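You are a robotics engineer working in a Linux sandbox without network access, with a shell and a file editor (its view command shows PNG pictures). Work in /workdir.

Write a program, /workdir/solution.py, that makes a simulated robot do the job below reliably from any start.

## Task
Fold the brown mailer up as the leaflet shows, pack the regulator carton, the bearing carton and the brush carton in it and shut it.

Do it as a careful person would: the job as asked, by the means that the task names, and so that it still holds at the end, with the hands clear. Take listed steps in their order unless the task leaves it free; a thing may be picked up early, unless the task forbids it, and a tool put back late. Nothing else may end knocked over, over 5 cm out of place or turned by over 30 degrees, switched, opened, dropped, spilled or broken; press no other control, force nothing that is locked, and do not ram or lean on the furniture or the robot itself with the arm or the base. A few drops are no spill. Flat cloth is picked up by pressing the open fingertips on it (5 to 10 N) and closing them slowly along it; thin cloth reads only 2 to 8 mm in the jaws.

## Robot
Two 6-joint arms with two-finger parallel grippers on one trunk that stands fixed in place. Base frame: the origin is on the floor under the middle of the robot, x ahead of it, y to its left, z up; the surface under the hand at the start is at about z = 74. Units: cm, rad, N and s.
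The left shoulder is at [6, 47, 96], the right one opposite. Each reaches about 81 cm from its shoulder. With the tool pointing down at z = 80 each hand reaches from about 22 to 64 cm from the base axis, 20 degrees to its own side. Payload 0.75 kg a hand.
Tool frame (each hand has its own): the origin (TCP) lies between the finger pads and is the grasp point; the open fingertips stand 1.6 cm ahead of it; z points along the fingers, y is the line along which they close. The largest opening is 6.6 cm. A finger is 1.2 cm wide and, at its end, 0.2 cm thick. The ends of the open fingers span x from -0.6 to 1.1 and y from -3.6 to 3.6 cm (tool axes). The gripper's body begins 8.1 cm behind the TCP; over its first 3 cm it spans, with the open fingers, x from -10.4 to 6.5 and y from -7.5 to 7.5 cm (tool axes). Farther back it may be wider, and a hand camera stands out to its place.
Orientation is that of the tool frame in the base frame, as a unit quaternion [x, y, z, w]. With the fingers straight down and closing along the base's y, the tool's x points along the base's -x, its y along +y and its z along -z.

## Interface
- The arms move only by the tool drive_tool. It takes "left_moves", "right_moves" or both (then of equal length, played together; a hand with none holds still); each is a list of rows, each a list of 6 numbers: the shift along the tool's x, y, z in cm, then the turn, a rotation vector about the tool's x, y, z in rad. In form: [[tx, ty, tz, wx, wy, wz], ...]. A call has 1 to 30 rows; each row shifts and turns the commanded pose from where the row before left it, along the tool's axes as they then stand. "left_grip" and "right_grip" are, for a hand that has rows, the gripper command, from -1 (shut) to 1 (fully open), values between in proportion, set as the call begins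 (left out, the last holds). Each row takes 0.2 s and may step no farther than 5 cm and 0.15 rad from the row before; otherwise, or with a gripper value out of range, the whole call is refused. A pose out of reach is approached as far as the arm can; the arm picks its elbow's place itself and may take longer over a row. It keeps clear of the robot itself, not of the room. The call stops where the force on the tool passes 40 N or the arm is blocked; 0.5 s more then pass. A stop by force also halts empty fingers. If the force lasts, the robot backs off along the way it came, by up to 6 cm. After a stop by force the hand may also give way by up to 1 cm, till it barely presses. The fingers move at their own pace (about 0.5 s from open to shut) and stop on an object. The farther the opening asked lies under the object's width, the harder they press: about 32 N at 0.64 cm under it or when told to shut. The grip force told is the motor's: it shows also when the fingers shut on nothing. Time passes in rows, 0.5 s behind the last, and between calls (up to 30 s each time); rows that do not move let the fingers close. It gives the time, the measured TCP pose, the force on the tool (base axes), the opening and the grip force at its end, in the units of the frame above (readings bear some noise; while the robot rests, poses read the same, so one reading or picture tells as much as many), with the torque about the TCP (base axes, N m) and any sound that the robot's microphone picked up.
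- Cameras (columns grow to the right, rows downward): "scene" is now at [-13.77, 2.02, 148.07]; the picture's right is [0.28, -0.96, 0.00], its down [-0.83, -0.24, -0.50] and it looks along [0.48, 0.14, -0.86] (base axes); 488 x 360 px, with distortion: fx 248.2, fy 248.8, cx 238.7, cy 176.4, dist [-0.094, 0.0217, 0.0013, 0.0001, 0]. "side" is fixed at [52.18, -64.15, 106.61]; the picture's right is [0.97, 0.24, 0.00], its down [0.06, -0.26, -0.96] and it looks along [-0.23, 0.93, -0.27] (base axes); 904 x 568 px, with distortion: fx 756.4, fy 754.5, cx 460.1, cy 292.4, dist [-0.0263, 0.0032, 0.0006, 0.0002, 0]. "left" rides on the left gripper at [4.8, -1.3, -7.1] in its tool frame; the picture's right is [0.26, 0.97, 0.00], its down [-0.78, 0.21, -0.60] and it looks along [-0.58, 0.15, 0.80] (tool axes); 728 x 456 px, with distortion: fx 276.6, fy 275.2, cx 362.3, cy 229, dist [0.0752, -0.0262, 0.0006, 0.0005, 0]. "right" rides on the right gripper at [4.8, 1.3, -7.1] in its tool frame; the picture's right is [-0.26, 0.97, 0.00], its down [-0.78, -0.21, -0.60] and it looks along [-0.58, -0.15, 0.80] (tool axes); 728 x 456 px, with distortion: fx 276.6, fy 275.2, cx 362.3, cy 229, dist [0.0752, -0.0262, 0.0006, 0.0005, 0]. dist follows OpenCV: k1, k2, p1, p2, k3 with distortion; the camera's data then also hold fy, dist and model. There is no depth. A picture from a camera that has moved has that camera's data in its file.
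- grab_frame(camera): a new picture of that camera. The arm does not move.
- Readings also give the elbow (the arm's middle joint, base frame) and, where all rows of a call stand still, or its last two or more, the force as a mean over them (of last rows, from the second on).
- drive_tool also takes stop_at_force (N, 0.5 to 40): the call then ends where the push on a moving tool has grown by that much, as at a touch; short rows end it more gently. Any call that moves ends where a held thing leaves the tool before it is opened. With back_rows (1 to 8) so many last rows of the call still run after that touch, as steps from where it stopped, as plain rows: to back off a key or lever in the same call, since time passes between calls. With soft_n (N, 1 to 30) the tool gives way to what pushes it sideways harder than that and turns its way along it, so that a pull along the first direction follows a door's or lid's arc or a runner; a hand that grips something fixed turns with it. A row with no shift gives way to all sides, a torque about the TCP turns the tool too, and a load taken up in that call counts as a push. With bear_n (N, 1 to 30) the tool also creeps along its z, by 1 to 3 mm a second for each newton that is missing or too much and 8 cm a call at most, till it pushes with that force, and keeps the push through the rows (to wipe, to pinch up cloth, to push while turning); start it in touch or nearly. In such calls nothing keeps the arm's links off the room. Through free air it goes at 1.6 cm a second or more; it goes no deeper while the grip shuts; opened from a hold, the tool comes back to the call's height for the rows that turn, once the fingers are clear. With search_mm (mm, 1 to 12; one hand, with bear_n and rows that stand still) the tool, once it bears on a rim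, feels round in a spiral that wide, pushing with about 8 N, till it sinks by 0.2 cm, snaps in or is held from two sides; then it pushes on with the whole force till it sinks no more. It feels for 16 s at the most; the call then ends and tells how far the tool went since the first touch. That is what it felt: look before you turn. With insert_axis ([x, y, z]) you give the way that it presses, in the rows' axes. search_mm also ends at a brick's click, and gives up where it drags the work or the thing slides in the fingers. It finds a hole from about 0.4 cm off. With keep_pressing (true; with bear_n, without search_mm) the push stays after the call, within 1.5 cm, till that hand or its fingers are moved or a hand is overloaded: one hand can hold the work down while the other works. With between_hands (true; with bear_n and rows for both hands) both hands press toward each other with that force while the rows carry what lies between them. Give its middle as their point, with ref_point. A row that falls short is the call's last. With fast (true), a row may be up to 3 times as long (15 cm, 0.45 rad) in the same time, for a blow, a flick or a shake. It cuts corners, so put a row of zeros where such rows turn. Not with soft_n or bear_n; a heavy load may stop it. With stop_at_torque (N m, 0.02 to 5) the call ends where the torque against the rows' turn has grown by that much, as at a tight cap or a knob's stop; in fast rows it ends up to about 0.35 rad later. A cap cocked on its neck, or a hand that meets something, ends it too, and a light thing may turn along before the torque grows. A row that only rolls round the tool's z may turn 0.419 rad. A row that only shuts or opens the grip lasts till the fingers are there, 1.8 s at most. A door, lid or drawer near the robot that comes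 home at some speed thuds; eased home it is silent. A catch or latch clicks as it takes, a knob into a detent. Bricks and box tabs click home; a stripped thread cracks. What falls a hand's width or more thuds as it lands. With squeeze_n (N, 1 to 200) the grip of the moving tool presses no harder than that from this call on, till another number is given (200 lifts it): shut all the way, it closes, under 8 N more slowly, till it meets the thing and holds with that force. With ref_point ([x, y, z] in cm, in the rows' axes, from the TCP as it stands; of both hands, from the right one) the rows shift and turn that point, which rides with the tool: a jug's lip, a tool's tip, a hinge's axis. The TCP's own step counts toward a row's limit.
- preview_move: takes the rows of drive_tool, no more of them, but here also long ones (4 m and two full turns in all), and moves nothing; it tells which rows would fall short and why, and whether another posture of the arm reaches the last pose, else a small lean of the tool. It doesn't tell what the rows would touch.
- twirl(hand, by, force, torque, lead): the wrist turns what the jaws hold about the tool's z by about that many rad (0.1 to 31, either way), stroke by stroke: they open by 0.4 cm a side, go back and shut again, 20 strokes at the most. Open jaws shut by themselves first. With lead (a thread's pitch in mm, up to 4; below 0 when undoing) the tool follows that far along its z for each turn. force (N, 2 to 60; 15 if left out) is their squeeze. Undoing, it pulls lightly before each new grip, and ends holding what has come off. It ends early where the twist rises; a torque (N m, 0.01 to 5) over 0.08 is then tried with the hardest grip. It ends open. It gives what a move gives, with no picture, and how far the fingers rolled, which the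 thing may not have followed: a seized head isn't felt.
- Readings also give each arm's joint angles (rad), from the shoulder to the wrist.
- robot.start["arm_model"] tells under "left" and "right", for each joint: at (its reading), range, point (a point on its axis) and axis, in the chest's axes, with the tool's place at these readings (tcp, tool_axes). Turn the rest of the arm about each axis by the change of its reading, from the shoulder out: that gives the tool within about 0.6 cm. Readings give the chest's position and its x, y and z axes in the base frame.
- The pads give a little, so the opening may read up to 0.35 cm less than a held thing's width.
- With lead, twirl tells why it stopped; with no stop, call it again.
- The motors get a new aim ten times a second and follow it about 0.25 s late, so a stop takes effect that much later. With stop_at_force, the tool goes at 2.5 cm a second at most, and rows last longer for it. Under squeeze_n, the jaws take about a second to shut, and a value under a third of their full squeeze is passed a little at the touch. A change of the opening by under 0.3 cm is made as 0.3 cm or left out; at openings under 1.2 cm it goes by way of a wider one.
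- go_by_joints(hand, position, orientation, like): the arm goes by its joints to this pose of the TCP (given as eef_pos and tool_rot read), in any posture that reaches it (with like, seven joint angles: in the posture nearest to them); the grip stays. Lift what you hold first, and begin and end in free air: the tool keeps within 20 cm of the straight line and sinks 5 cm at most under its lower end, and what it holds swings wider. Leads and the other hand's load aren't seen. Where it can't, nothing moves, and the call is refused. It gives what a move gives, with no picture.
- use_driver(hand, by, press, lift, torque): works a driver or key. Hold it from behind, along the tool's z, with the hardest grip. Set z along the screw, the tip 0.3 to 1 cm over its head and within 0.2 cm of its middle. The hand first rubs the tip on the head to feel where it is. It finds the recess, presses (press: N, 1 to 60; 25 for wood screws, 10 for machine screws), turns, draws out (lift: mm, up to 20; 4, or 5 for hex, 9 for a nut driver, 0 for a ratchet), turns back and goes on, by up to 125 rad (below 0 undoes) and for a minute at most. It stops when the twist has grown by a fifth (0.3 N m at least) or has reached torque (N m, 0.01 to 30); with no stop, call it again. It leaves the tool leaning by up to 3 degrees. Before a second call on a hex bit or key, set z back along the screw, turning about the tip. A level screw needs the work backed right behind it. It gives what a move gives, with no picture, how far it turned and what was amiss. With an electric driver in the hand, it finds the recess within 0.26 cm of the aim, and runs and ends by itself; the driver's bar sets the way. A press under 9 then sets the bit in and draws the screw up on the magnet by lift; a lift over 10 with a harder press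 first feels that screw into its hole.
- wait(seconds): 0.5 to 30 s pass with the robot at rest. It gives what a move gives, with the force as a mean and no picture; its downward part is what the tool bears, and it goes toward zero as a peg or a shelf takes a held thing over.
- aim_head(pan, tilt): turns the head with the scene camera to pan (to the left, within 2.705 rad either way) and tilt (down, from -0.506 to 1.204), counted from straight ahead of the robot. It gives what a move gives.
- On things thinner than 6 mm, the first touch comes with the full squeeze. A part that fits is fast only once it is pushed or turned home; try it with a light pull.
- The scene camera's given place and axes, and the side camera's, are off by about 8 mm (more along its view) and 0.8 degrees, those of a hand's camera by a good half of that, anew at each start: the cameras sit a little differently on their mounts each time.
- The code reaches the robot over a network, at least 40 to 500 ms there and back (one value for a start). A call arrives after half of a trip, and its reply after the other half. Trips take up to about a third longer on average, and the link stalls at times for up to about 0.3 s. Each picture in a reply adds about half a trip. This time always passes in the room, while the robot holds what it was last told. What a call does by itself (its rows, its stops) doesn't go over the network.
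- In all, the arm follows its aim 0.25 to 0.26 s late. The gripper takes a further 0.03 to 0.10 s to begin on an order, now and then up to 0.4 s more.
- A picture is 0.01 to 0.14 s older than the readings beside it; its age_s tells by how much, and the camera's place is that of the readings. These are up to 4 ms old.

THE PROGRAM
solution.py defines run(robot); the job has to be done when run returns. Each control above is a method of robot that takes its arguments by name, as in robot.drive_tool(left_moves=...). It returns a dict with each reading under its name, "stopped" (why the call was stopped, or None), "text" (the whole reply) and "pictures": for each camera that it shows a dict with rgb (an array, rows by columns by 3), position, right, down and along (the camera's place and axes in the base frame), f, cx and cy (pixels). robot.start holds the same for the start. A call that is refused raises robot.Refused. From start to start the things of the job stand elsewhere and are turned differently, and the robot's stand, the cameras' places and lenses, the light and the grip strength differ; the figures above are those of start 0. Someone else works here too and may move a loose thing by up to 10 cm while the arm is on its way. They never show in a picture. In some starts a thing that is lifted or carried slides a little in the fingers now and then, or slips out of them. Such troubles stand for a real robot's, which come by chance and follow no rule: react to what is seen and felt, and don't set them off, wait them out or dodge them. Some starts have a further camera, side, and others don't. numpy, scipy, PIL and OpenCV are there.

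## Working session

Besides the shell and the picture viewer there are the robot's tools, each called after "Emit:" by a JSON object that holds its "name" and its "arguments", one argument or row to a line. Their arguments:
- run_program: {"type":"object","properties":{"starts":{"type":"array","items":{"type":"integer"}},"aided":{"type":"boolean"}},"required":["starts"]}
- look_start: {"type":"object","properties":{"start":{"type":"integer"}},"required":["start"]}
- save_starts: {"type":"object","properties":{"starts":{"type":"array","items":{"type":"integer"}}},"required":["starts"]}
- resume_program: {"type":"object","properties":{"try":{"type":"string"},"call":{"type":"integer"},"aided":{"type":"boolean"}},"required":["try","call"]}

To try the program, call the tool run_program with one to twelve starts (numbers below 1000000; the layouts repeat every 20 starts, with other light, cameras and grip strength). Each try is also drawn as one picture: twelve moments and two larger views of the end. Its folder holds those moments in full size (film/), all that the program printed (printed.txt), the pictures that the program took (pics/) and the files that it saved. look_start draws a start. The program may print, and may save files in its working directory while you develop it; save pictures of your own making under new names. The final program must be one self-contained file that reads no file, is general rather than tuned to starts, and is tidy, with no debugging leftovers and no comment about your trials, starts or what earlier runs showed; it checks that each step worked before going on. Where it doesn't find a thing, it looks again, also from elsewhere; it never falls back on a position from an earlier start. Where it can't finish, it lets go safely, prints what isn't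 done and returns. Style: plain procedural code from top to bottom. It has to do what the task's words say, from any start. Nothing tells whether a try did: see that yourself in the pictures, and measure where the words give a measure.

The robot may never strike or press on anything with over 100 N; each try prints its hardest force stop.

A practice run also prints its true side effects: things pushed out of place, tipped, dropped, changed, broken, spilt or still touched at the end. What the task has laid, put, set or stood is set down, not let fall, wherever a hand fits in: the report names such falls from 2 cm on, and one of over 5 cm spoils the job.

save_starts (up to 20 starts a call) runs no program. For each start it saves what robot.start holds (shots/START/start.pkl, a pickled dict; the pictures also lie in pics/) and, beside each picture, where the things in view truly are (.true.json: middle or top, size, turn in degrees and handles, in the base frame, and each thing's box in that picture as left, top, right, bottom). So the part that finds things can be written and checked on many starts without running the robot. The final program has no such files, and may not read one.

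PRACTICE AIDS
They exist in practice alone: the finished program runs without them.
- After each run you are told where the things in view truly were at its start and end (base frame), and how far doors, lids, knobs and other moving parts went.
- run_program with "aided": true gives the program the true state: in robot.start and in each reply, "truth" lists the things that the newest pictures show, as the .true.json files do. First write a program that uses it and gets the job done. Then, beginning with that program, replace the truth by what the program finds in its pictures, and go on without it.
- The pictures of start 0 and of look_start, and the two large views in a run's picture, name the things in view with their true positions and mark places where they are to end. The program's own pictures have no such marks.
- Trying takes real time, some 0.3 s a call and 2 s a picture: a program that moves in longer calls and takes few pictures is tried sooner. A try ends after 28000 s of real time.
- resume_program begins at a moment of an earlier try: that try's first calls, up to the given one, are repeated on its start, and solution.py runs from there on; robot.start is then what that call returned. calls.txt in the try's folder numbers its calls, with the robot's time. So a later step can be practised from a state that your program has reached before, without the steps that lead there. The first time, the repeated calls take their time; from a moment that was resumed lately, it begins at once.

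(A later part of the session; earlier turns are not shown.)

View /workdir/tmp/d.png

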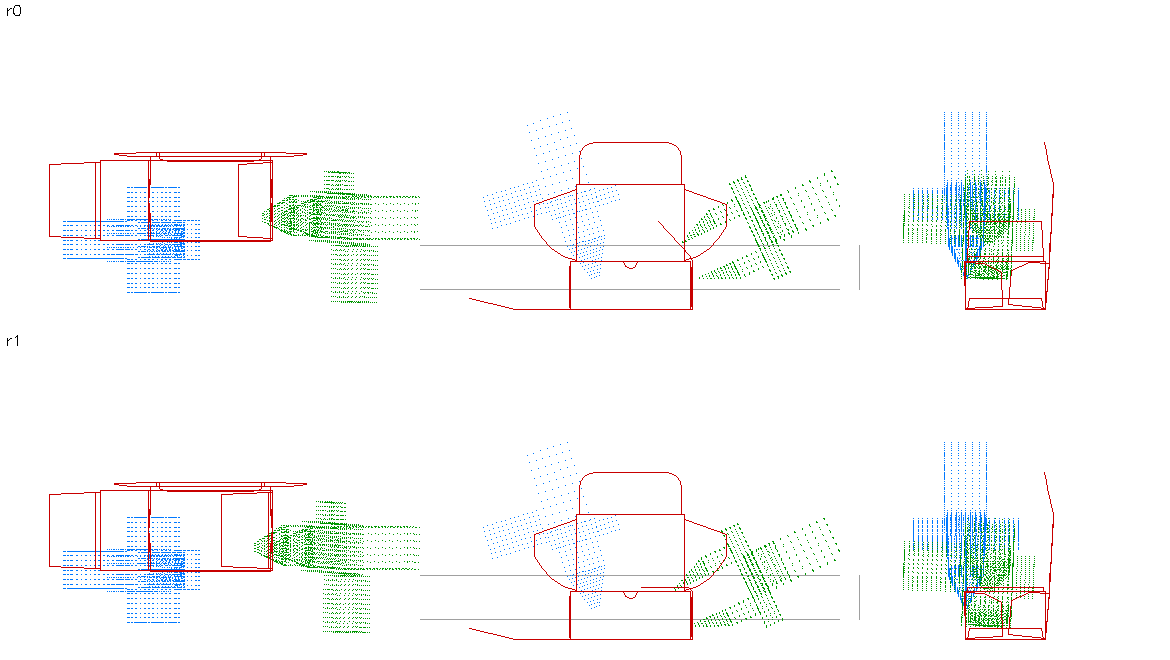

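```bash
cd /workdir && ls && wc -l *.py && cat steps.py
```

```text
__pycache__
dev.py
dry.py
first.py
geo.py
job.py
kin.py
lg.py
matplotlib_free.py
mot.py
mot0.py
pack.py
pics
plan.py
runs
shots
show.py
solution.py
start0
steps.py
tmp
tools_mont.py
views.py
vis.py
vis0.py
   23 dev.py
  110 dry.py
  137 first.py
   25 geo.py
   67 job.py
   48 kin.py
   18 lg.py
    5 matplotlib_free.py
  129 mot.py
   39 mot0.py
  181 pack.py
   73 plan.py
   11 show.py
    3 solution.py
  224 steps.py
   11 tools_mont.py
    5 views.py
  162 vis.py
   56 vis0.py
 1327 total
from mot import *
from geo import *
U_, V_ = V(1, 0, 0), V(0, 1, 0)
BACK, FRONT = V(0, 5.65, 0.15), V(0, -5.65, 0.15)
LIDS = ('back', 'lid', 'wingL', 'tuck', 'wingR', 'backearL', 'backearR')
def goto(robot, h, t, grip=None):
    move(robot, {h: swing(h, t)}, {} if grip is None else {h: grip}, step=4.0, free=True)
def jaws(w): return min(1.0, w / 3.3 - 1)
def hold(robot, h, u, v, R, force=32):
    S['touching'][h] = ('base',)
    move(robot, {h: [at(V(u, v, 3), R), at(V(u, v, 1.2), R)]}, {h: -1}, free=True)
    move(robot, {h: [at(V(u, v, 0.5), R, (0, 0, -8))]}, step=0.4)
    feel(robot, h, -UP * force)
def let_go(robot, h, up=3):
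    move(robot, {h: [tip(h), lifted(tip(h), up)]}, free=True); S['touching'][h] = ()
def leaning(out, tilt, mount, aside=0):
    c, s = cs(tilt); z = -(out * s + UP * c); x = np.cross(UP, out); x = -x * np.sign(x @ mount)
    return turn(np.cross(UP, -x), aside) @ np.column_stack([x, np.cross(z, x), z])
def across(R, out): return -R[:, 1] * np.sign(R[:, 1] @ out)
def swung(t, hinge, axis, a):
    M = turn(axis, a); return hinge + M @ (t[0] - hinge), M @ t[1]
def width(h): return S['r'][h + '_grip_width']
def fold_over(robot, h, edge, out, length, R, w, upto, late=np.eye(3)):
    centre = edge + across(R, out) * w / 2
    move(robot, {h: [at(centre + 0.9 * out + 0.1 * UP, R, -3 * UP)]}, step=0.45); feel(robot, h, -4 * UP)
    base = edge + UP * (local(tip(h)[0])[2] - centre[2])
    def way(a, away=0):
        c, s = cs(a); f = np.interp(a, (30, 60), (4, 0)) * (away == 0); r = length + away - np.interp(a, (0, 40, 80), (0.4, 0.7, 1.3))
        off = np.interp(a, (40, 90), (0, 0.2)); M = between((base, np.eye(3)), (base, late), np.interp(a, (80, 140), (0, 1)))[1]
        return at(base + out * (r * c + off * s - length) + UP * (r * s - off * c + 0.2 * (1 - c)) + M @ across(R, out) * w / 2, M @ R, -f * out)
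    move(robot, {h: [(*way(0)[:2], way(0)[2] - 4 * UP)] + [way(a) for a in (8, 16, 24, 32, 40)]}, step=0.5); rep('40')
    move(robot, {h: [way(a) for a in np.linspace(40, upto, 2 + int((upto - 40) / 9))[1:]]}, step=1.2); rep(upto)
    return way
def on_wall(side, a, r, u, off):
    c, s = cs(a)
    return V(u, side * (5.65 + r * c + off * s), 0.15 + r * s - off * c)
def descend(robot, h, t, heights, grip=None):
    for z in heights: move(robot, {h: [lifted(t, z)]}, {} if grip is None else {h: grip}, step=1.0, free=True)
    note('   down', (tip(h)[0] - lifted(t, z)[0]) @ rz(S['box'][2]))
def normal(side, a): return V(0, -side * cs(a)[1], cs(a)[0])
def crease(robot, h, side, goal):
    for force in (14, 22, 28) + (31,) * 10:
        p = local(tip(h)[0]); a = np.degrees(np.arctan2(p[2] - 0.35, side * p[1] - 5.65))
        if a > goal: break
        feel(robot, h, rz(S['box'][2]) @ normal(side, a) * force)
        assert np.linalg.norm(local(tip(h)[0]) - p) < 1.5
        rep(f"{force} {a:.0f} {local(tip(h)[0]).round(1)} F {S['r'][h + '_contact_force']}", 'front', 'back')
def overfold_back(robot, top=156):
    h = 'left'
    way = lambda a, r, tilt, u=-4.5, off=0.6: at(on_wall(1, a, r, u, off), tool(h, np.interp(a, (35, 80), (3, 12)), tilt, 90), normal(1, a) * np.clip(a - 55, 0, 120) * 0.27 / r)
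    first = S['ang']['back'] - 2; behind = on_wall(1, first, 18, -4.5, 0)[1] + 4
    goto(robot, h, at(V(-7, 5, 27), tool(h, 0, 60, 90)), -1); move(robot, {h: [at(V(-4.5, behind, 26), tool(h, 0, 72, 90)), at(V(-4.5, behind, 19), tool(h, 0, 76, 90)), way(first, 17, 78, off=2.5)]}, free=True); S['moving'] = LIDS
    path = [(65, 17, 78), (80, 17, 80), (95, 17, 80), (108, 17, 72), (120, 16, 62), (130, 13, 52), (136, 9.5, 40), (141, 6.8, 30)]
    move(robot, {h: [way(first, 17, 78)] + [way(*p) for p in path]}, step=2); rep('152'); S['ang'].update(back=152); snap('d1')
    move(robot, {h: [way(147, 6.5, 25, off=0.35)]}, step=0.5); crease(robot, h, 1, 153); rep('top'); S['ang'].update(back=top); snap('d2')
    move(robot, {h: [tip(h)] + [way(*p) for p in path[:0:-1]] + [way(72, 17, 78), way(72, 21, 70, -11, 2)]}, step=2, free=True); rep('free')
    S['ang'].update(back=85); S['moving'] = (); move(robot, {h: [at(V(-17, 2, 23), tool(h, 0, 50, 90))]}, free=True)
def fold_front(robot, top=156):
    h = 'left'; R = leaning(-V_, 5, -U_); edge = V(4, -12.55, 0)
    goto(robot, h, at(V(-20, -6, 20), tool(h, 0, 20, 60))); goto(robot, h, at(V(-12, -9, 14), R)); goto(robot, h, at(V(4, -9, 8), R))
    S['moving'] = ('front', 'frontearL', 'frontearR')
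    way = fold_over(robot, h, edge, -V_, 6.9, R, 6.0, 110); S['ang'].update(front=110); snap('f0')
    move(robot, {h: [way(a) for a in range(100, 49, -10)] + [lifted(way(45), 6)]}, free=True); rep('free'); S['ang'].update(front=52)
    R = leaning(-V_, 12, -U_); way = lambda a, r=6.0, off=0.5: at(on_wall(-1, a, r, 4, off), R, normal(-1, a) * np.clip(a - 50, 0, 120) * 0.27 / r)
    goto(robot, h, at(V(4, -13, 9), R), -1)
    move(robot, {h: [at(V(4, -13, 3), R), at(V(4, -11.2, 3), R), at(V(4, -9.6, 4.6), R)] + [way(a) for a in range(80, 141, 10)]}, step=1.5); rep('150')
    move(robot, {h: [way(148, off=0.3)]}, step=0.5); crease(robot, h, -1, 146); rep('top'); S['ang'].update(front=top); snap('f1')
    move(robot, {h: [tip(h)] + [way(a) for a in range(140, 69, -10)] + [at(V(4, -10, 10), R)]}, step=1.5, free=True); rep('free'); S['ang'].update(front=85); S['moving'] = ()
def on_ear(h, side, e, r, off, z):
    c, n = cs(e)
    return V(sign(h) * (8.5 + r * c + off * n), side * (5.8 - r * n + off * c), z)
def push_ear(robot, h, side, top=160):
    name = ('back' if side > 0 else 'front') + 'ear' + h[0].upper(); S['moving'] = (name,); wall = name[:-4]
    def way(e, r=4.3, off=0.75):
        f = lambda *y: np.interp(e, (30, 90, 120, 160), y)
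        R = tool(h, f(5, -10, -14, -15), 58, 76) if side > 0 else tool(h, f(-20, -10, 0, 8), f(48, 54, 57, 54), f(60, 75, 80, 100))
        z = 3.4 if side > 0 else 2.9
        return at(on_ear(h, side, e, r, off, z) + V_ * side * z * f(0.1, 0.12, 0.25, 0.4), R, -V(sign(h) * cs(e)[1], side * cs(e)[0], 0) * np.interp(e, (0, 155), (0, 2.5)))
    goto(robot, h, lifted(way(-20 * (side > 0), 12, 1), 5), -1)
    first = -42 if side > 0 else -20
    move(robot, {h: [way(first, 8, 1.5) if side > 0 else way(0, 9, 3.6), way(first, 4.4, 1.5)]}); snap(name + '0')
    for part in ((first, first / 2, 0, 15, 30), (45, 60, 75, 90), (105, 120, 135), (145, top)):
        move(robot, {h: [way(e) for e in part]}, step=1.0); rep(part[-1], wall); S['ang'][name] = part[-1]; snap(name + str(part[-1]))
    move(robot, {h: [way(e) for e in (140, 120, 100, 80)] + [lifted(way(80, 4, 9), 3)]}, step=1.5, free=True); rep('free', wall); S['ang'][name] = 88; S['moving'] = ()
def home(robot, h, grip=None):
    goto(robot, h, at(V(sign(h) * 22, -3, 14), tool(h, 0, 12, 90)), grip)
def hold_front(robot, h, u=5.0, force=18):
    s = sign(h); R = leaning(-V_, 0, s * U_, 0); R = turn(V_, s * 17) @ R; p = V(s * u, -5.65, 4.8); S['touching'][h] = ('front',)
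    lean = -3.4 * cs(S['ang']['front'])[0]
    goto(robot, h, at(p + V(s * 2, lean, 9), R), jaws(6))
    move(robot, {h: [at(p + V(0, lean, 0), R)]}, free=True)
    move(robot, {h: [at(p, R)] * 6}, {h: -1}); rep(f'held {width(h)}')
    feel(robot, h, -UP * force); rep('pressed')
def scoop(robot, h, hinge, out, length, R, first, depth=2.6):
    edge = lambda a, spare: at(hinge + out * (length * cs(a)[0] + spare - 3.3) + UP * max(0.6, length * cs(a)[1] - drop), R)
    drop = np.clip(length * cs(first)[1] - 0.6, 0.8, 1.6); goto(robot, h, lifted(edge(first, 1.0), 6), 1); descend(robot, h, edge(first, 1.0), (2, 0))
    move(robot, {h: [edge(a, -0.5) for a in np.linspace(first, 52, 6)]}, step=0.7); rep('scooped')
    t = at(hinge + UP * (length - depth), R); move(robot, {h: [t] * 5}, {h: -1}, step=0.5); rep(f'pinch {width(h)} {local(tip(h)[0]).round(1)}')
    if 'fake' in S or 0.05 < width(h) < 0.6: return True
    move(robot, {h: [tip(h)] * 3 + [lifted(tip(h), 5)]}, {h: 1}, free=True); return False
def raise_side(robot, h):
    s = sign(h); out = s * U_; N = h[0].upper(); S['moving'] = ('outer' + N, 'top' + N, 'inner' + N); R = turn(U_, 9) @ leaning(out, 0, -V_)
    spot = lambda u, z: at(V(s * u, -1.4, z), R); held = lambda a: spot(8.82 + 7.58 * cs(a)[0], 4.33 + 7.58 * cs(a)[1])
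    if not any(scoop(robot, h, V(s * 16.4, -1.4, 0.15), out, 6.78, R, S['ang']['inner' + N]) for attempt in range(3)): raise ValueError('no side')
    move(robot, {h: [held(a) for a in (10, 25, 40, 55, 70, 80, 90)]}, step=1); rep('90', 'wall', 'ear'); snap('s0')
    move(robot, {h: [held(a) for a in (75, 60, 45)]}, step=1)
    move(robot, {h: [held(45)] * 3 + [spot(16.2, 15)]}, {h: 1}, free=True); rep('free', 'wall', 'ear')
    S['ang'].update({'outer' + N: 40, 'top' + N: 2, 'inner' + N: 28}); S['moving'] = ()
def roll_side(robot, h):
    s = sign(h); out = s * U_; N = h[0].upper(); parts = ('outer' + N, 'top' + N, 'inner' + N)
    def way(u, z, tilt, w=6.6, f=(0, 0, 0)):
        R = tool(h, 0, tilt, 178)
        return at(V(s * u, -2.4, z) - across(R, out * cs(tilt)[0] - UP * cs(tilt)[1]) * w / 2, R, f)
    say = lambda t: rep(f"{t} w {width(h)} {S['r'][h + '_finger_force']} {local(tip(h)[0]).round(1)}", 'wall', 'ear')
    goto(robot, h, at(V(s * 24, -3, 17), tool(h, 0, 45, 120))); goto(robot, h, way(21, 12, 60, 5.5), jaws(5.5)); S['moving'] = parts
    move(robot, {h: [way(19, 9.6, 62, 5.5), way(14, 10.2, 65, 5.5), way(10, 10.3, 65, 5.5), way(7.5, 9.7, 65, 5.5)]}, step=1.2, free=True); say('first'); S['ang'].update(zip(parts, (90, 21, 21))); snap('r0')
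    move(robot, {h: [way(6.6, 8.3, 65, 5.5), way(6.4, 7.2, 65, 5.5)]}, step=0.6); say('flat'); S['ang'].update(zip(parts, (90, 45, 45))); snap('r1')
    for f in (10, 20, 28): move(robot, {h: [way(6.4, 6.7, 65, 5.5, -f * UP)]}, step=0.4); say(f"iron {S['r'][h + '_contact_force']}")
    move(robot, {h: [way(6.3, 6.9, 62, 5.5), way(5.0, 6.9, 45, 5.5), way(4.2, 6.6, 28, 5.5)]}, step=1); say('turned')
    for u, z, tilt, w in ((3.6, 5.8, 12, 5.7), (4.2, 3.6, 6, 4.8), (5.0, 2.3, 2, 4.0), (5.8, 1.6, 0, 3.2)):
        move(robot, {h: [way(u, z, tilt, w)] * 2}, {h: jaws(w)}, step=0.7); say(w)
    z = local(tip(h)[0])[2]
    move(robot, {h: [way(7.0, z + 0.2, 0, 2.0), way(7.9, z + 0.5, 0, 1.0), way(7.9, z + 0.7, 0, 1.0)]}, {h: -1}); say('shut')
    move(robot, {h: [way(7.9, z + 0.7, 0, 1.0)] * 2}); say('wait')
    S['ang'].update(zip(parts, (90, 90, 90))); snap('r4')
    move(robot, {h: [way(7.9, z + 0.7, 0, 1.0)] * 3}, {h: -1}, squeeze_n=8); say('eased')
    for dz in (0.2, -0.3, -0.8):
        move(robot, {h: [way(7.9, z + dz, 0, 1.0, -UP * 8)]}, step=0.3); say('down')
        if 'click' in S['r']['text']: break
    move(robot, {h: [way(7.9, 2.2, 0, 1)] * 3}, {h: jaws(3.5)}, squeeze_n=200); say('opened')
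    move(robot, {h: [way(7.9, 12, 0, 1)]}, free=True); rep('free'); S['moving'] = ()
def right_back(robot, h, top=94):
    way = lambda a, u=5.0: at(on_wall(1, a, 20.5, sign(h) * u, 0.6), tool(h, np.interp(a, (50, 80), (-8, 10)), 82, 90), normal(1, a) * np.clip(a - 60, 0, 120) * 0.012)
    goto(robot, h, at(V(sign(h) * 24, 4, 22), tool(h, 0, 45, 90)), -1); goto(robot, h, way(52, 15)); S['moving'] = LIDS
    move(robot, {h: [way(52)] + [way(a) for a in (60, 75, 88, top)]}, step=2); rep('pushed'); S['ang'].update(back=90)
    move(robot, {h: [way(88), way(76), way(70), way(70, 15)]}, step=2, free=True); rep('free', 'wall'); S['ang'].update(back=85); S['moving'] = ()
    goto(robot, h, at(V(sign(h) * 24, 2, 22), tool(h, 0, 45, 90)))
def seat(robot, h, u=8.5):
    s = sign(h); R = tool(h, 0, 0, 178); N = h[0].upper(); S['moving'] = ('outer' + N, 'top' + N, 'inner' + N)
    move(robot, {h: [at(V(s * u, -2.2, 9), R)] * 3}, {h: -1}, free=True)
    move(robot, {h: [at(V(s * u, -2.2, 7.3), R, -4 * UP)]}, step=0.5); rep(f'on {local(tip(h)[0]).round(2)}', 'wall')
    for f in (10, 20): feel(robot, h, -UP * f); rep(f'{f} {local(tip(h)[0]).round(2)}', 'wall')
    let_go(robot, h, 4); rep('seated', 'wall'); S['moving'] = ()
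def leave_front(robot, h):
    t = tip(h); move(robot, {h: [t] * 3 + [lifted(t, 0, 6)]}, {h: jaws(3)}, free=True); S['touching'][h] = (); rep('left alone')
def on(name, p, R, f=(0, 0, 0), **ang):
    M, t = fold(name, {'back': 90, **ang}); return at(M @ p + t, M @ R, f)
def on_tuck(h, t, u=4.5, f=(0, 0, 0), a=0):
    return on('tuck', V(sign(h) * u, 26.7, 0.15), leaning(sign(h) * U_, 90, -V_), f, tuck=t, lid=a)
def beside(robot, h, grip=None):
    goto(robot, h, at(V(sign(h) * 22, 2, 19), tool(h, 0, 50, 90)), grip)
def take_tuck(robot, h, t):
    goto(robot, h, at(V(sign(h) * 24, 2, 21), tool(h, 0, 40, 0)), 1); goto(robot, h, on_tuck(h, t, 16)); S['moving'] = LIDS
    move(robot, {h: [on_tuck(h, t)]}, free=True); move(robot, {h: [on_tuck(h, t)] * 5}, {h: -1}); rep(f'tuck {width(h)}', 'lid', 'tuck')
def crease_tuck(robot, h):
    for part in ((45, 60, 75, 90), (100, 112, 120), (90, 70, 45)):
        move(robot, {h: [on_tuck(h, t, f=-6 * UP) for t in part]}, step=1); rep(part[-1], 'lid', 'tuck'); S['ang']['tuck'] = part[-1]; snap(f't{part[-1]}')
def dip_lid(robot, h):
    S['moving'] = LIDS
    for part in ((8, 16), (24, 32), (40, 50), (58, 66), (50, 40, 30)):
        move(robot, {h: [on_tuck(h, 48, f=-3 * UP, a=a) for a in part]}, step=1); rep(f"{part[-1]} {S['r'][h + '_contact_force']}", 'lid', 'tuck'); S['ang']['lid'] = part[-1]; snap(f'a{part[-1]}')
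def leave_tuck(robot, h, t, a=0):
    move(robot, {h: [on_tuck(h, t, a=a)] * 3 + [on_tuck(h, t, 17, a=a)]}, {h: jaws(4)}, free=True); rep('left tuck', 'lid', 'tuck')
def fold_wing(robot, h, lasts=(1.9,)):
    s = sign(h); N = 'wing' + h[0].upper(); R = leaning(s * U_, 90, V_); S['moving'] = (N,)
    def way(a, w=6.6, d=4.7, off=0.3):
        c, n = cs(a); return on('lid', V(s * (7.7 + d * c + off * n), 19.0, 0.15 + d * n - off * c - w / 2), R)
    say = lambda t: rep(f"{t} w {width(h)} {S['r'][h + '_finger_force']} {local(tip(h)[0]).round(1)}", 'lid', 'tuck')
    goto(robot, h, way(-10, d=12), 1); move(robot, {h: [way(-22)]}, free=True); snap('w0')
    for part in ((-10, 0, 15, 30), (45, 60, 75), (90, 105, 118)):
        move(robot, {h: [way(a) for a in part]}, step=0.8); say(part[-1]); S['ang'][N] = part[-1]
    snap('w1')
    for a, w in ((122, 4.9), (135, 3.9), (147, 3.0)):
        move(robot, {h: [way(a, w)] * 2}, {h: jaws(w)}, step=0.7); say(a)
    for w in lasts:
        end = on('lid', V(s * 3.2, 19.0, w / 2), R)
        move(robot, {h: [end] * 3}, {h: jaws(w)}); say('squeezed'); S['ang'][N] = 160; snap('w2')
        move(robot, {h: [way(135), way(110), way(90), way(75)]}, {h: 1}, step=1); say('back')
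        if w != lasts[-1]: move(robot, {h: [way(90), way(105), way(118), way(130)]}, step=1)
    move(robot, {h: [way(20, d=12)]}, free=True); S['ang'][N] = 92; S['moving'] = ()
def pointing(back, mount):
    z = -unit(back); x = -unit(mount - z * (mount @ z)); return np.column_stack([x, np.cross(z, x), z])
def track(robot, h, path, step=0.8, most=2.0, say=None):
    extra = np.zeros(3)
    for t in path:
        move(robot, {h: [(t[0] + extra, *t[1:])]}, step=step); miss = t[0] - tip(h)[0]
        extra = extra + 0.8 * miss; extra *= min(1, most / (np.linalg.norm(extra) + 1e-9))
        if say: rep(f"{local(tip(h)[0]).round(1)} miss {(miss @ rz(S['box'][2])).round(1)} F {S['r'][h + '_contact_force']}", *say)
def shut(robot, h):
    s = sign(h); S['moving'] = ('lid', 'tuck', 'wingL', 'wingR'); w = 4.0; far = 3.4
    spot = lambda n, v, a, t, off=0.15: (lambda M, d: M @ V(0, v, -off) + d)(*fold(n, dict(back=90, lid=a, tuck=t)))
    fork = lambda lean: turn(U_, lean) @ tool(h, 0, 20, 90)
    def way(a, t, off=0.15):
        c, n = cs(t); front = spot('tuck', 23.51 + far, a, t, off)
        d = spot('lid', 23.51 - np.sqrt(w ** 2 - (far * n) ** 2) + far * c, a, t) - front
        lean = max(0, np.degrees(np.arctan2(d[2], d[1])))
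        return at(front + V(0, *cs(lean)) * w / 2, fork(lean))
    goto(robot, h, at(V(s * 14, -3, 22), fork(0)), jaws(w)); goto(robot, h, way(33, 43, 3))
    track(robot, h, [way(*p) for p in ((33, 43, 1), (33, 48), (33, 66), (35, 84), (38, 100), (42, 110), (47, 116), (54, 117), (62, 116), (70, 113))], say=('lid', 'tuck'))
    S['ang'].update(lid=70, tuck=113); snap('c70'); S['ang'].update(tuck=105)
    top = lambda a, lean, w, f=0: at(spot('lid', 20.0, a, 0) - V(0, *cs(lean)) * w / 2, fork(lean), -UP * f)
    move(robot, {h: [top(70, 12, 4)]}, step=0.7); rep('up', 'lid', 'tuck')
    move(robot, {h: [top(72, 0, 6.6)]}, {h: 1}, step=0.7); rep('open', 'lid', 'tuck')
    for a in (80, 87, 92):
        move(robot, {h: [top(a, 0, 6.6, 3)]}, step=0.5); rep(f"{a} {S['r'][h + '_contact_force']}", 'lid', 'tuck'); S['ang'].update(lid=a)
    move(robot, {h: [top(94, 0, 6.6, 12)]}, step=0.3); rep(f"pressed {local(tip(h)[0]).round(1)} {S['r'][h + '_contact_force']}", 'lid', 'tuck')
    let_go(robot, h, 5); rep('free', 'lid', 'tuck')
def hold_rim(robot, h):
    s = sign(h); R = tool(h, -5, 58, 90); S['touching'][h] = tuple(n + h[0].upper() for n in ('outer', 'top', 'inner', 'frontear', 'backear'))
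    goto(robot, h, at(V(s * 18, -1, 13), R), -1)
    track(robot, h, [at(V(s * 10.5, -1, 9), R), at(V(s * 8.4, -1, 8.3), R), at(V(s * 8.3, -1, 8.0), R)], step=1.5, say=('lid',))
    move(robot, {h: [(aim(h)[0] - 0.6 * UP, aim(h)[1], -5 * UP)]}, step=0.3)
    feel(robot, h, rz(S['box'][2]) @ V(-s * 3, 0, -16)); rep(f'rim {local(tip(h)[0]).round(2)}', 'lid')
def rock(robot, h, edge, out, mount, upto=48, aside=0):
    R = leaning(out, 2.4, mount, aside); axis = np.cross(out, UP); p = edge + 0.5 * out + across(R, out) * 3.3
    descend(robot, h, at(p, R), (3, 1.9, 1.0), 1)
    move(robot, {h: [at(p + 0.1 * UP, R, -4 * UP)]}, step=0.45); feel(robot, h, -17 * UP)
    level = local(tip(h)[0]), R; heel = level[0] + across(R, out) * 3.45
    way = lambda a: at(*swung(level, heel, axis, a), -17 * UP - 3 * out)
    move(robot, {h: [aim(h)] * 3}, {h: -1}, squeeze_n=13); rep(f"squeezed {(level[0] - p).round(2)} w {width(h)} {S['r'][h + '_finger_force']}")
    move(robot, {h: [way(a) for a in np.linspace(0, upto, 13)[1:]]}); gripped = width(h) > 5.2
    rep(f"{upto} {(local(tip(h)[0]) - local(way(upto)[0])).round(2)} w {width(h)} {S['r'][h + '_finger_force']}")
    move(robot, {h: [way(upto)[:2]] * 2 + [lifted(way(upto), 2.5), at(p + 6 * UP, R)]}, {h: 1}, squeeze_n=200, free=True); rep('set')
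    return gripped
```

```bash
cd /workdir && cat mot.py && cat job.py
```

```text
import numpy as np, pickle, re
from kin import *
S = {}
STIFF = np.array([80., 280., 300., 40., 130., 20.])
SLACK = np.array([0.002, 0.010, 0.009, 0.005, 0.006, 0.004])
TABLE = 74.0
UP = np.array([0, 0, 1.])
OTHER = {'left': 'right', 'right': 'left'}
def V(*a): return np.array(a, float)
def unit(v):
    v = np.asarray(v, float); return v / np.linalg.norm(v)
def cs(a): return np.cos(np.radians(a)), np.sin(np.radians(a))
def turn(axis, a): return Rot.from_rotvec(np.radians(a) * unit(axis)).as_matrix()
def note(*a):
    if 'fake' in S and not S.get('talk'): return
    print(*[np.round(x, 2) if isinstance(x, (np.ndarray, float)) else x for x in a], file=S['file'], flush=True)
def keep(r):
    S['calls'] += 1
    if 'left_eef_pos' in r: S['r'] = {k: v for k, v in r.items() if k != 'pictures'}
    S.setdefault('pics', {}).update(r.get('pictures', {}))
    if 'truth' in r: S['T'].update({t['name'].replace('brown mailer', '').strip(): t for t in r['truth']})
    return r
def mark(name):
    S["stage"] = "after " + name
    if 'fake' in S: return
    note('MARK', name, S['calls'], 't', S['r']['time'])
    pickle.dump({k: v for k, v in S.items() if k not in ('file', 'seen', 'pics')}, open(f'mark_{name}.pkl', 'wb'))
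def restore(path):
    S.update(pickle.load(open(path, 'rb'))); S['file'] = open('log.txt', 'w')
def snap(tag):
    if 'fake' in S: S['fake'].check(tag)
    if 'fake' in S and tag in S['fake'].want: S['fake'].snap(tag)
def begin(robot):
    S.update(calls=-1, file=open('log.txt', 'w') if 'fake' not in S else None, T={}, ang={}, touching={}, moving=(), verbose=0); keep(robot.start)
    S['cmd'] = {h: pose(robot.start, h) for h in SIDE}
    S['off'] = {h: np.zeros(6) for h in SIDE}
    S['lead'] = {h: np.zeros(6) for h in SIDE}
    S['aim'] = {h: q_now(h) for h in SIDE}
    S['push'] = {h: np.zeros(3) for h in SIDE}
def q_now(h):
    q = joints(S['r'], h); p = fk(h, q)[0]
    return q + np.linalg.pinv(jac(h, q, p)[:3], 0.05) @ (S['r'][h + '_eef_pos'] - p) + S['off'][h]
def tip_of(h, q):
    p, R = fk(h, q); return p + 1.6 * R[:, 2], R
def tip(h): return tip_of(h, q_now(h))
def aim(h): return (*tip_of(h, S['aim'][h]), S['push'][h])
def between(a, b, t):
    w = Rot.from_matrix(a[1].T @ b[1]).as_rotvec()
    fa, fb = [x[2] if len(x) > 2 else np.zeros(3) for x in (a, b)]
    return a[0] + (b[0] - a[0]) * t, a[1] @ Rot.from_rotvec(w * t).as_matrix(), fa + (fb - fa) * t
def steps(a, b, step, turn=0.105):
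    fa, fb = [x[2] if len(x) > 2 else np.zeros(3) for x in (a, b)]
    return int(max(1, np.ceil(np.linalg.norm(b[0]-a[0]) / step + np.linalg.norm((fb - fa) * (1, 1, 0.5)) / 7), np.ceil(Rot.from_matrix(a[1].T @ b[1]).magnitude() / turn)))
def solve(h, t, near=None):
    q = ik(h, t[0] - 1.6 * t[1][:, 2], t[1], near)
    if q is None or (q - S['off'][h] < Q_LOW).any() or (q - S['off'][h] > Q_HIGH).any(): raise ValueError(f'{h} cannot reach {t[0].round(1)} {t[1][:,2].round(2)} {q}')
    return q
def move(robot, paths, grips={}, step=3.0, free=False, **opt):
    dense = {h: [aim(h)] for h in paths}
    for k in range(max(len(v) for v in paths.values())):
        ends = {h: (dense[h][-1], v[min(k, len(v)-1)]) for h, v in paths.items()}
        n = max(steps(a, b, step) for a, b in ends.values())
        for h, (a, b) in ends.items():
            dense[h] += [between(a, b, (i+1)/n) for i in range(n)]
    plan = {}
    for h, v in dense.items():
        q, lead = S['aim'][h], S['lead'][h]; plan[h] = [(q, lead, S['cmd'][h], None)]
        for t in v[1:]:
            q2 = solve(h, t, q); lead = np.clip(lead + 4 * (q2 - q), -SLACK, SLACK); q = q2
            plan[h].append((q, lead, fk(h, q + lead - S['off'][h] + jac(h, q, t[0])[:3].T @ t[2] / 100 / STIFF), t[2]))
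    for i0 in range(0, len(v) - 1, 30):
        args = dict(opt); S['rows'] = {}
        for h, v in plan.items():
            seg = [s[2] for s in v[i0:i0+31]]; S['rows'][h] = [s[0] for s in v[i0+1:i0+31]]
            args[h+'_moves'] = [[round(float(x), 5) for x in (*(a[1].T @ (b[0]-a[0])), *Rot.from_matrix(a[1].T @ b[1]).as_rotvec())] for a, b in zip(seg, seg[1:])]
            S['aim'][h], S['lead'][h], S['cmd'][h], S['push'][h] = v[i0 + len(seg) - 1]
            if h in grips: args[h+'_grip'] = grips[h]
        r = keep(robot.drive_tool(**args))
        extra = [l for l in r['text'].split('\n') if not re.match(r'stops so far|left_|right_|chest|head|time|(left|right) joints', l)]
        for h in [h for h in paths if S['verbose'] or extra or np.linalg.norm(tip(h)[0] - aim(h)[0]) > 1.2]: note(S['calls'], h[0], 'aim', local(aim(h)[0]), 'err', (tip(h)[0] - aim(h)[0]) @ rz(S['box'][2]), 'F', (r[h+'_contact_force'] @ rz(S['box'][2])).round(0), 'w', r[h+'_grip_width'], *[e[:110] for e in extra])
        if r['stopped'] or 'short by' in r['text']:
            for h in SIDE:
                if h in paths or S['push'][h].any(): S['aim'][h], S['cmd'][h], S['lead'][h], S['push'][h] = q_now(h), pose(r, h), np.zeros(6), np.zeros(3)
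            for h in paths:
                row = re.search(r'in row (\d+)', r['text'])
                if row and "row's line" in r['text']:
                    a, b = [s[2] for s in plan[h][i0 + int(row[1]) - 1:][:2]]
                    d = b[0] - a[0]
                    S['cmd'][h] = (a[0] + d * (d @ (pose(r, h)[0] - a[0])) / (d @ d + 1e-9), b[1])
            return False
    if free:
        for h in paths:
            S['cmd'][h] = between(S['cmd'][h], fk(h, q_now(h) - S['off'][h] + S['lead'][h]), 0.7)[:2]
    return True
def look(robot, c):
    return keep(robot.grab_frame(camera=c))['pictures'][c]
def local(p): return (p - V(*S['box'][:2], TABLE)) @ rz(S['box'][2])
def at(p, R, f=(0, 0, 0)):
    B = rz(S['box'][2]); return V(*S['box'][:2], TABLE) + B @ p, B @ R, B @ f
def sign(h): return -SIDE[h]
def tool(h, yaw, tilt, roll=0):
    s = sign(h); (c, n), (ct, st) = cs(yaw), cs(tilt)
    z, x = -V(s * c * st, n * st, ct), V(s * n, -c, 0)
    return np.column_stack([x, np.cross(z, x), z]) @ rz(np.radians(-s * roll))
def swing(h, t):
    a, b = S['aim'][h], solve(h, t)
    return [tip_of(h, a + (b - a) * k) for k in np.linspace(0, 1, 2 + int(np.abs(b - a).max() / 0.11))[1:]]
def lifted(t, d, back=0): return t[0] + UP * d - t[1][:, 2] * back, t[1]
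def feel(robot, h, force, shift=(0, 0, 0)):
    p, R = tip(h); S['aim'][h] = q_now(h); S['lead'][h] = np.zeros(6)
    return move(robot, {h: [(p + shift, R, np.asarray(force, float))]})
def rep(tag, *names):
    if 'fake' in S or '' not in S['T']: return note('   ', S['calls'], tag) if 'fake' not in S else None
    T = S['T']; m = T['']
    short = lambda n: ''.join(w[0] for w in n.split())
    note('   ', S['calls'], tag, m['centre'], m['yaw'], m['tilt'], ' '.join(f"{short(n)}={t['now']}" for n, t in T.items() if 'now' in t and abs(t['now']) > 0.25 and (not names or any(k in n for k in names))))
def true_box():
    if 'fake' in S: return
    T = S['T']; ax = T['right outer wall']['axis']; a, b = V(*T['right outer wall']['pivot']), V(*T['left outer wall']['pivot'])
    yaw = np.arctan2(*(a - b)[1::-1]); S['box'] = V(*T['']['centre'][:2], np.radians(T['']['yaw']) if abs(np.degrees(yaw) - T['']['yaw']) > 0.7 else yaw)
def resume(robot):
    if 'fake' in S: return
    import glob
    key = lambda r: np.r_[r['left_eef_pos'], r['right_eef_pos']]
    for f in sorted(glob.glob('/workdir/runs/*/mark_*.pkl'), reverse=True):
        s = pickle.load(open(f, 'rb'))
        if abs(s['r']['time'] - robot.start['time']) < 3 and abs(key(s['r']) - key(robot.start)).max() < 0.06:
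            restore(f); note('resumed', f); return f.split('mark_')[1][:-4]
    raise ValueError('no mark')
from pack import *
EARS = dict(backearL=10, backearR=10, frontearL=10, frontearR=10)
def stage_a(robot):
    survey(robot); mark('v')
def stage_b(robot):
    clear_bench(robot); mark('c')
def stage_C(robot):
    if not tuck_in_reach(): shove(robot)
    mark('sh')
def stage_c(robot):
    lift_by_tuck(robot)
def stage_d(robot):
    carry_by_tuck(robot); mark('g0')
def stage_D(robot):
    lift_edges(robot); mark('g')
def stage_e(robot):
    hold_base(robot, 'right'); glance(robot, 'left', dict(back=6, lid=5, tuck=10)); overfold_back(robot); S['ang'].update(backearL=-26, backearR=-26, back=89); mark('d')
def stage_f(robot):
    glance(robot, 'left', dict(back=8, front=8, backearL=10)); fold_front(robot); S['ang'].update(frontearL=-6, frontearR=-6, front=82); mark('f')
def stage_g(robot):
    glance(robot, 'left', dict(back=6, front=6, backearL=10, frontearL=8))
    push_ear(robot, 'left', 1); push_ear(robot, 'left', -1); S['ang'].update(back=78, front=68); mark('e2')
def stage_h(robot):
    glance(robot, 'left', dict(back=10, front=10, backearL=10, frontearL=10)); hold_front(robot, 'left'); let_go(robot, 'right', 8); S['ang'].update(front=88)
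    glance(robot, 'right', dict(back=10, backearR=10, frontearR=10))
    push_ear(robot, 'right', 1); push_ear(robot, 'right', -1); S['ang'].update(back=66); mark('e4')
def stage_i(robot):
    glance(robot, 'right', dict(back=12, backearR=10, frontearR=10, innerR=6))
    raise_side(robot, 'right'); right_back(robot, 'right'); mark('rb')
def stage_j(robot):
    roll_side(robot, 'right'); seat(robot, 'right'); S['ang'].update(back=90, front=90, backearR=90, frontearR=90); mark('s2')
def stage_k(robot):
    glance(robot, 'right'); hold_front(robot, 'right'); leave_front(robot, 'left'); glance(robot, 'left', dict(backearL=10, frontearL=10, innerL=6))
    raise_side(robot, 'left'); mark('s3')
def stage_l(robot):
    roll_side(robot, 'left'); seat(robot, 'left'); S['ang'].update(TRAY); glance(robot, 'left'); mark('box')
def stage_m(robot):
    h = 'right'; visit(robot, 'left', aside('left')); p, R = tip(h); move(robot, {h: [(p, R)]})
    haul(robot, h, (local(p), rz(S['box'][2]).T @ R), [PACKING], 0.25); leave_front(robot, h)
    unsure(1.5, 0.1)
    for h in ('right', 'left'): glance(robot, h, dict(lid=5))
    mark('m')
def stage_n(robot):
    for kind in CARTONS: pack(robot, kind)
    mark('n')
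def stage_o(robot):
    for h in ('right', 'left'): map_cartons(); travel(robot, h, at(V(sign(h) * 21, -2.5, 15), tool(h, 0, 28, 90)), 1); glance(robot, h, dict(lid=5, tuck=10))
    take_tuck(robot, 'left', S['ang']['tuck']); crease_tuck(robot, 'left'); mark('t')
def stage_p(robot):
    beside(robot, 'right'); fold_wing(robot, 'right', (1.0,)); take_tuck(robot, 'right', 45); leave_tuck(robot, 'left', 45); feel(robot, 'right', -6 * UP)
    fold_wing(robot, 'left', (1.0,)); mark('w2')
def stage_q(robot):
    dip_lid(robot, 'right'); leave_tuck(robot, 'right', 48, 30); S['ang'].update(lid=33, tuck=50); goto(robot, 'right', at(V(24, 2, 21), tool('right', 0, 40, 0))); hold_rim(robot, 'left'); mark('bs')
def stage_r(robot):
    shut(robot, 'right'); let_go(robot, 'left', 5); S['ang'].update(lid=90, tuck=90)
    for h in SIDE: visit(robot, h, at(V(sign(h) * 21, -2.5, 17), tool(h, 0, 28, 90)), 1)
    rep('end'); mark('z')
ORDER = dict(zip('start v c sh k0 g0 g d f e2 e4 rb s2 s3 box m n t w2 bs z'.split(), [globals()['stage_' + c] for c in 'abCcdDefghijklmnopqr'] + [None]))
def go(robot, until='z'):
    if robot.start['time'] < 1: begin(robot); now = 'start'
    else: now = resume(robot)
    keys = list(ORDER)
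    try:
        for k in keys[keys.index(now):keys.index(until)]: ORDER[k](robot)
    except Exception as e:
        if 'fake' in S: raise
        import traceback; note('FAILED', [(f.name, f.lineno) for f in traceback.extract_tb(e.__traceback__)][1:], repr(e)[:200])
```

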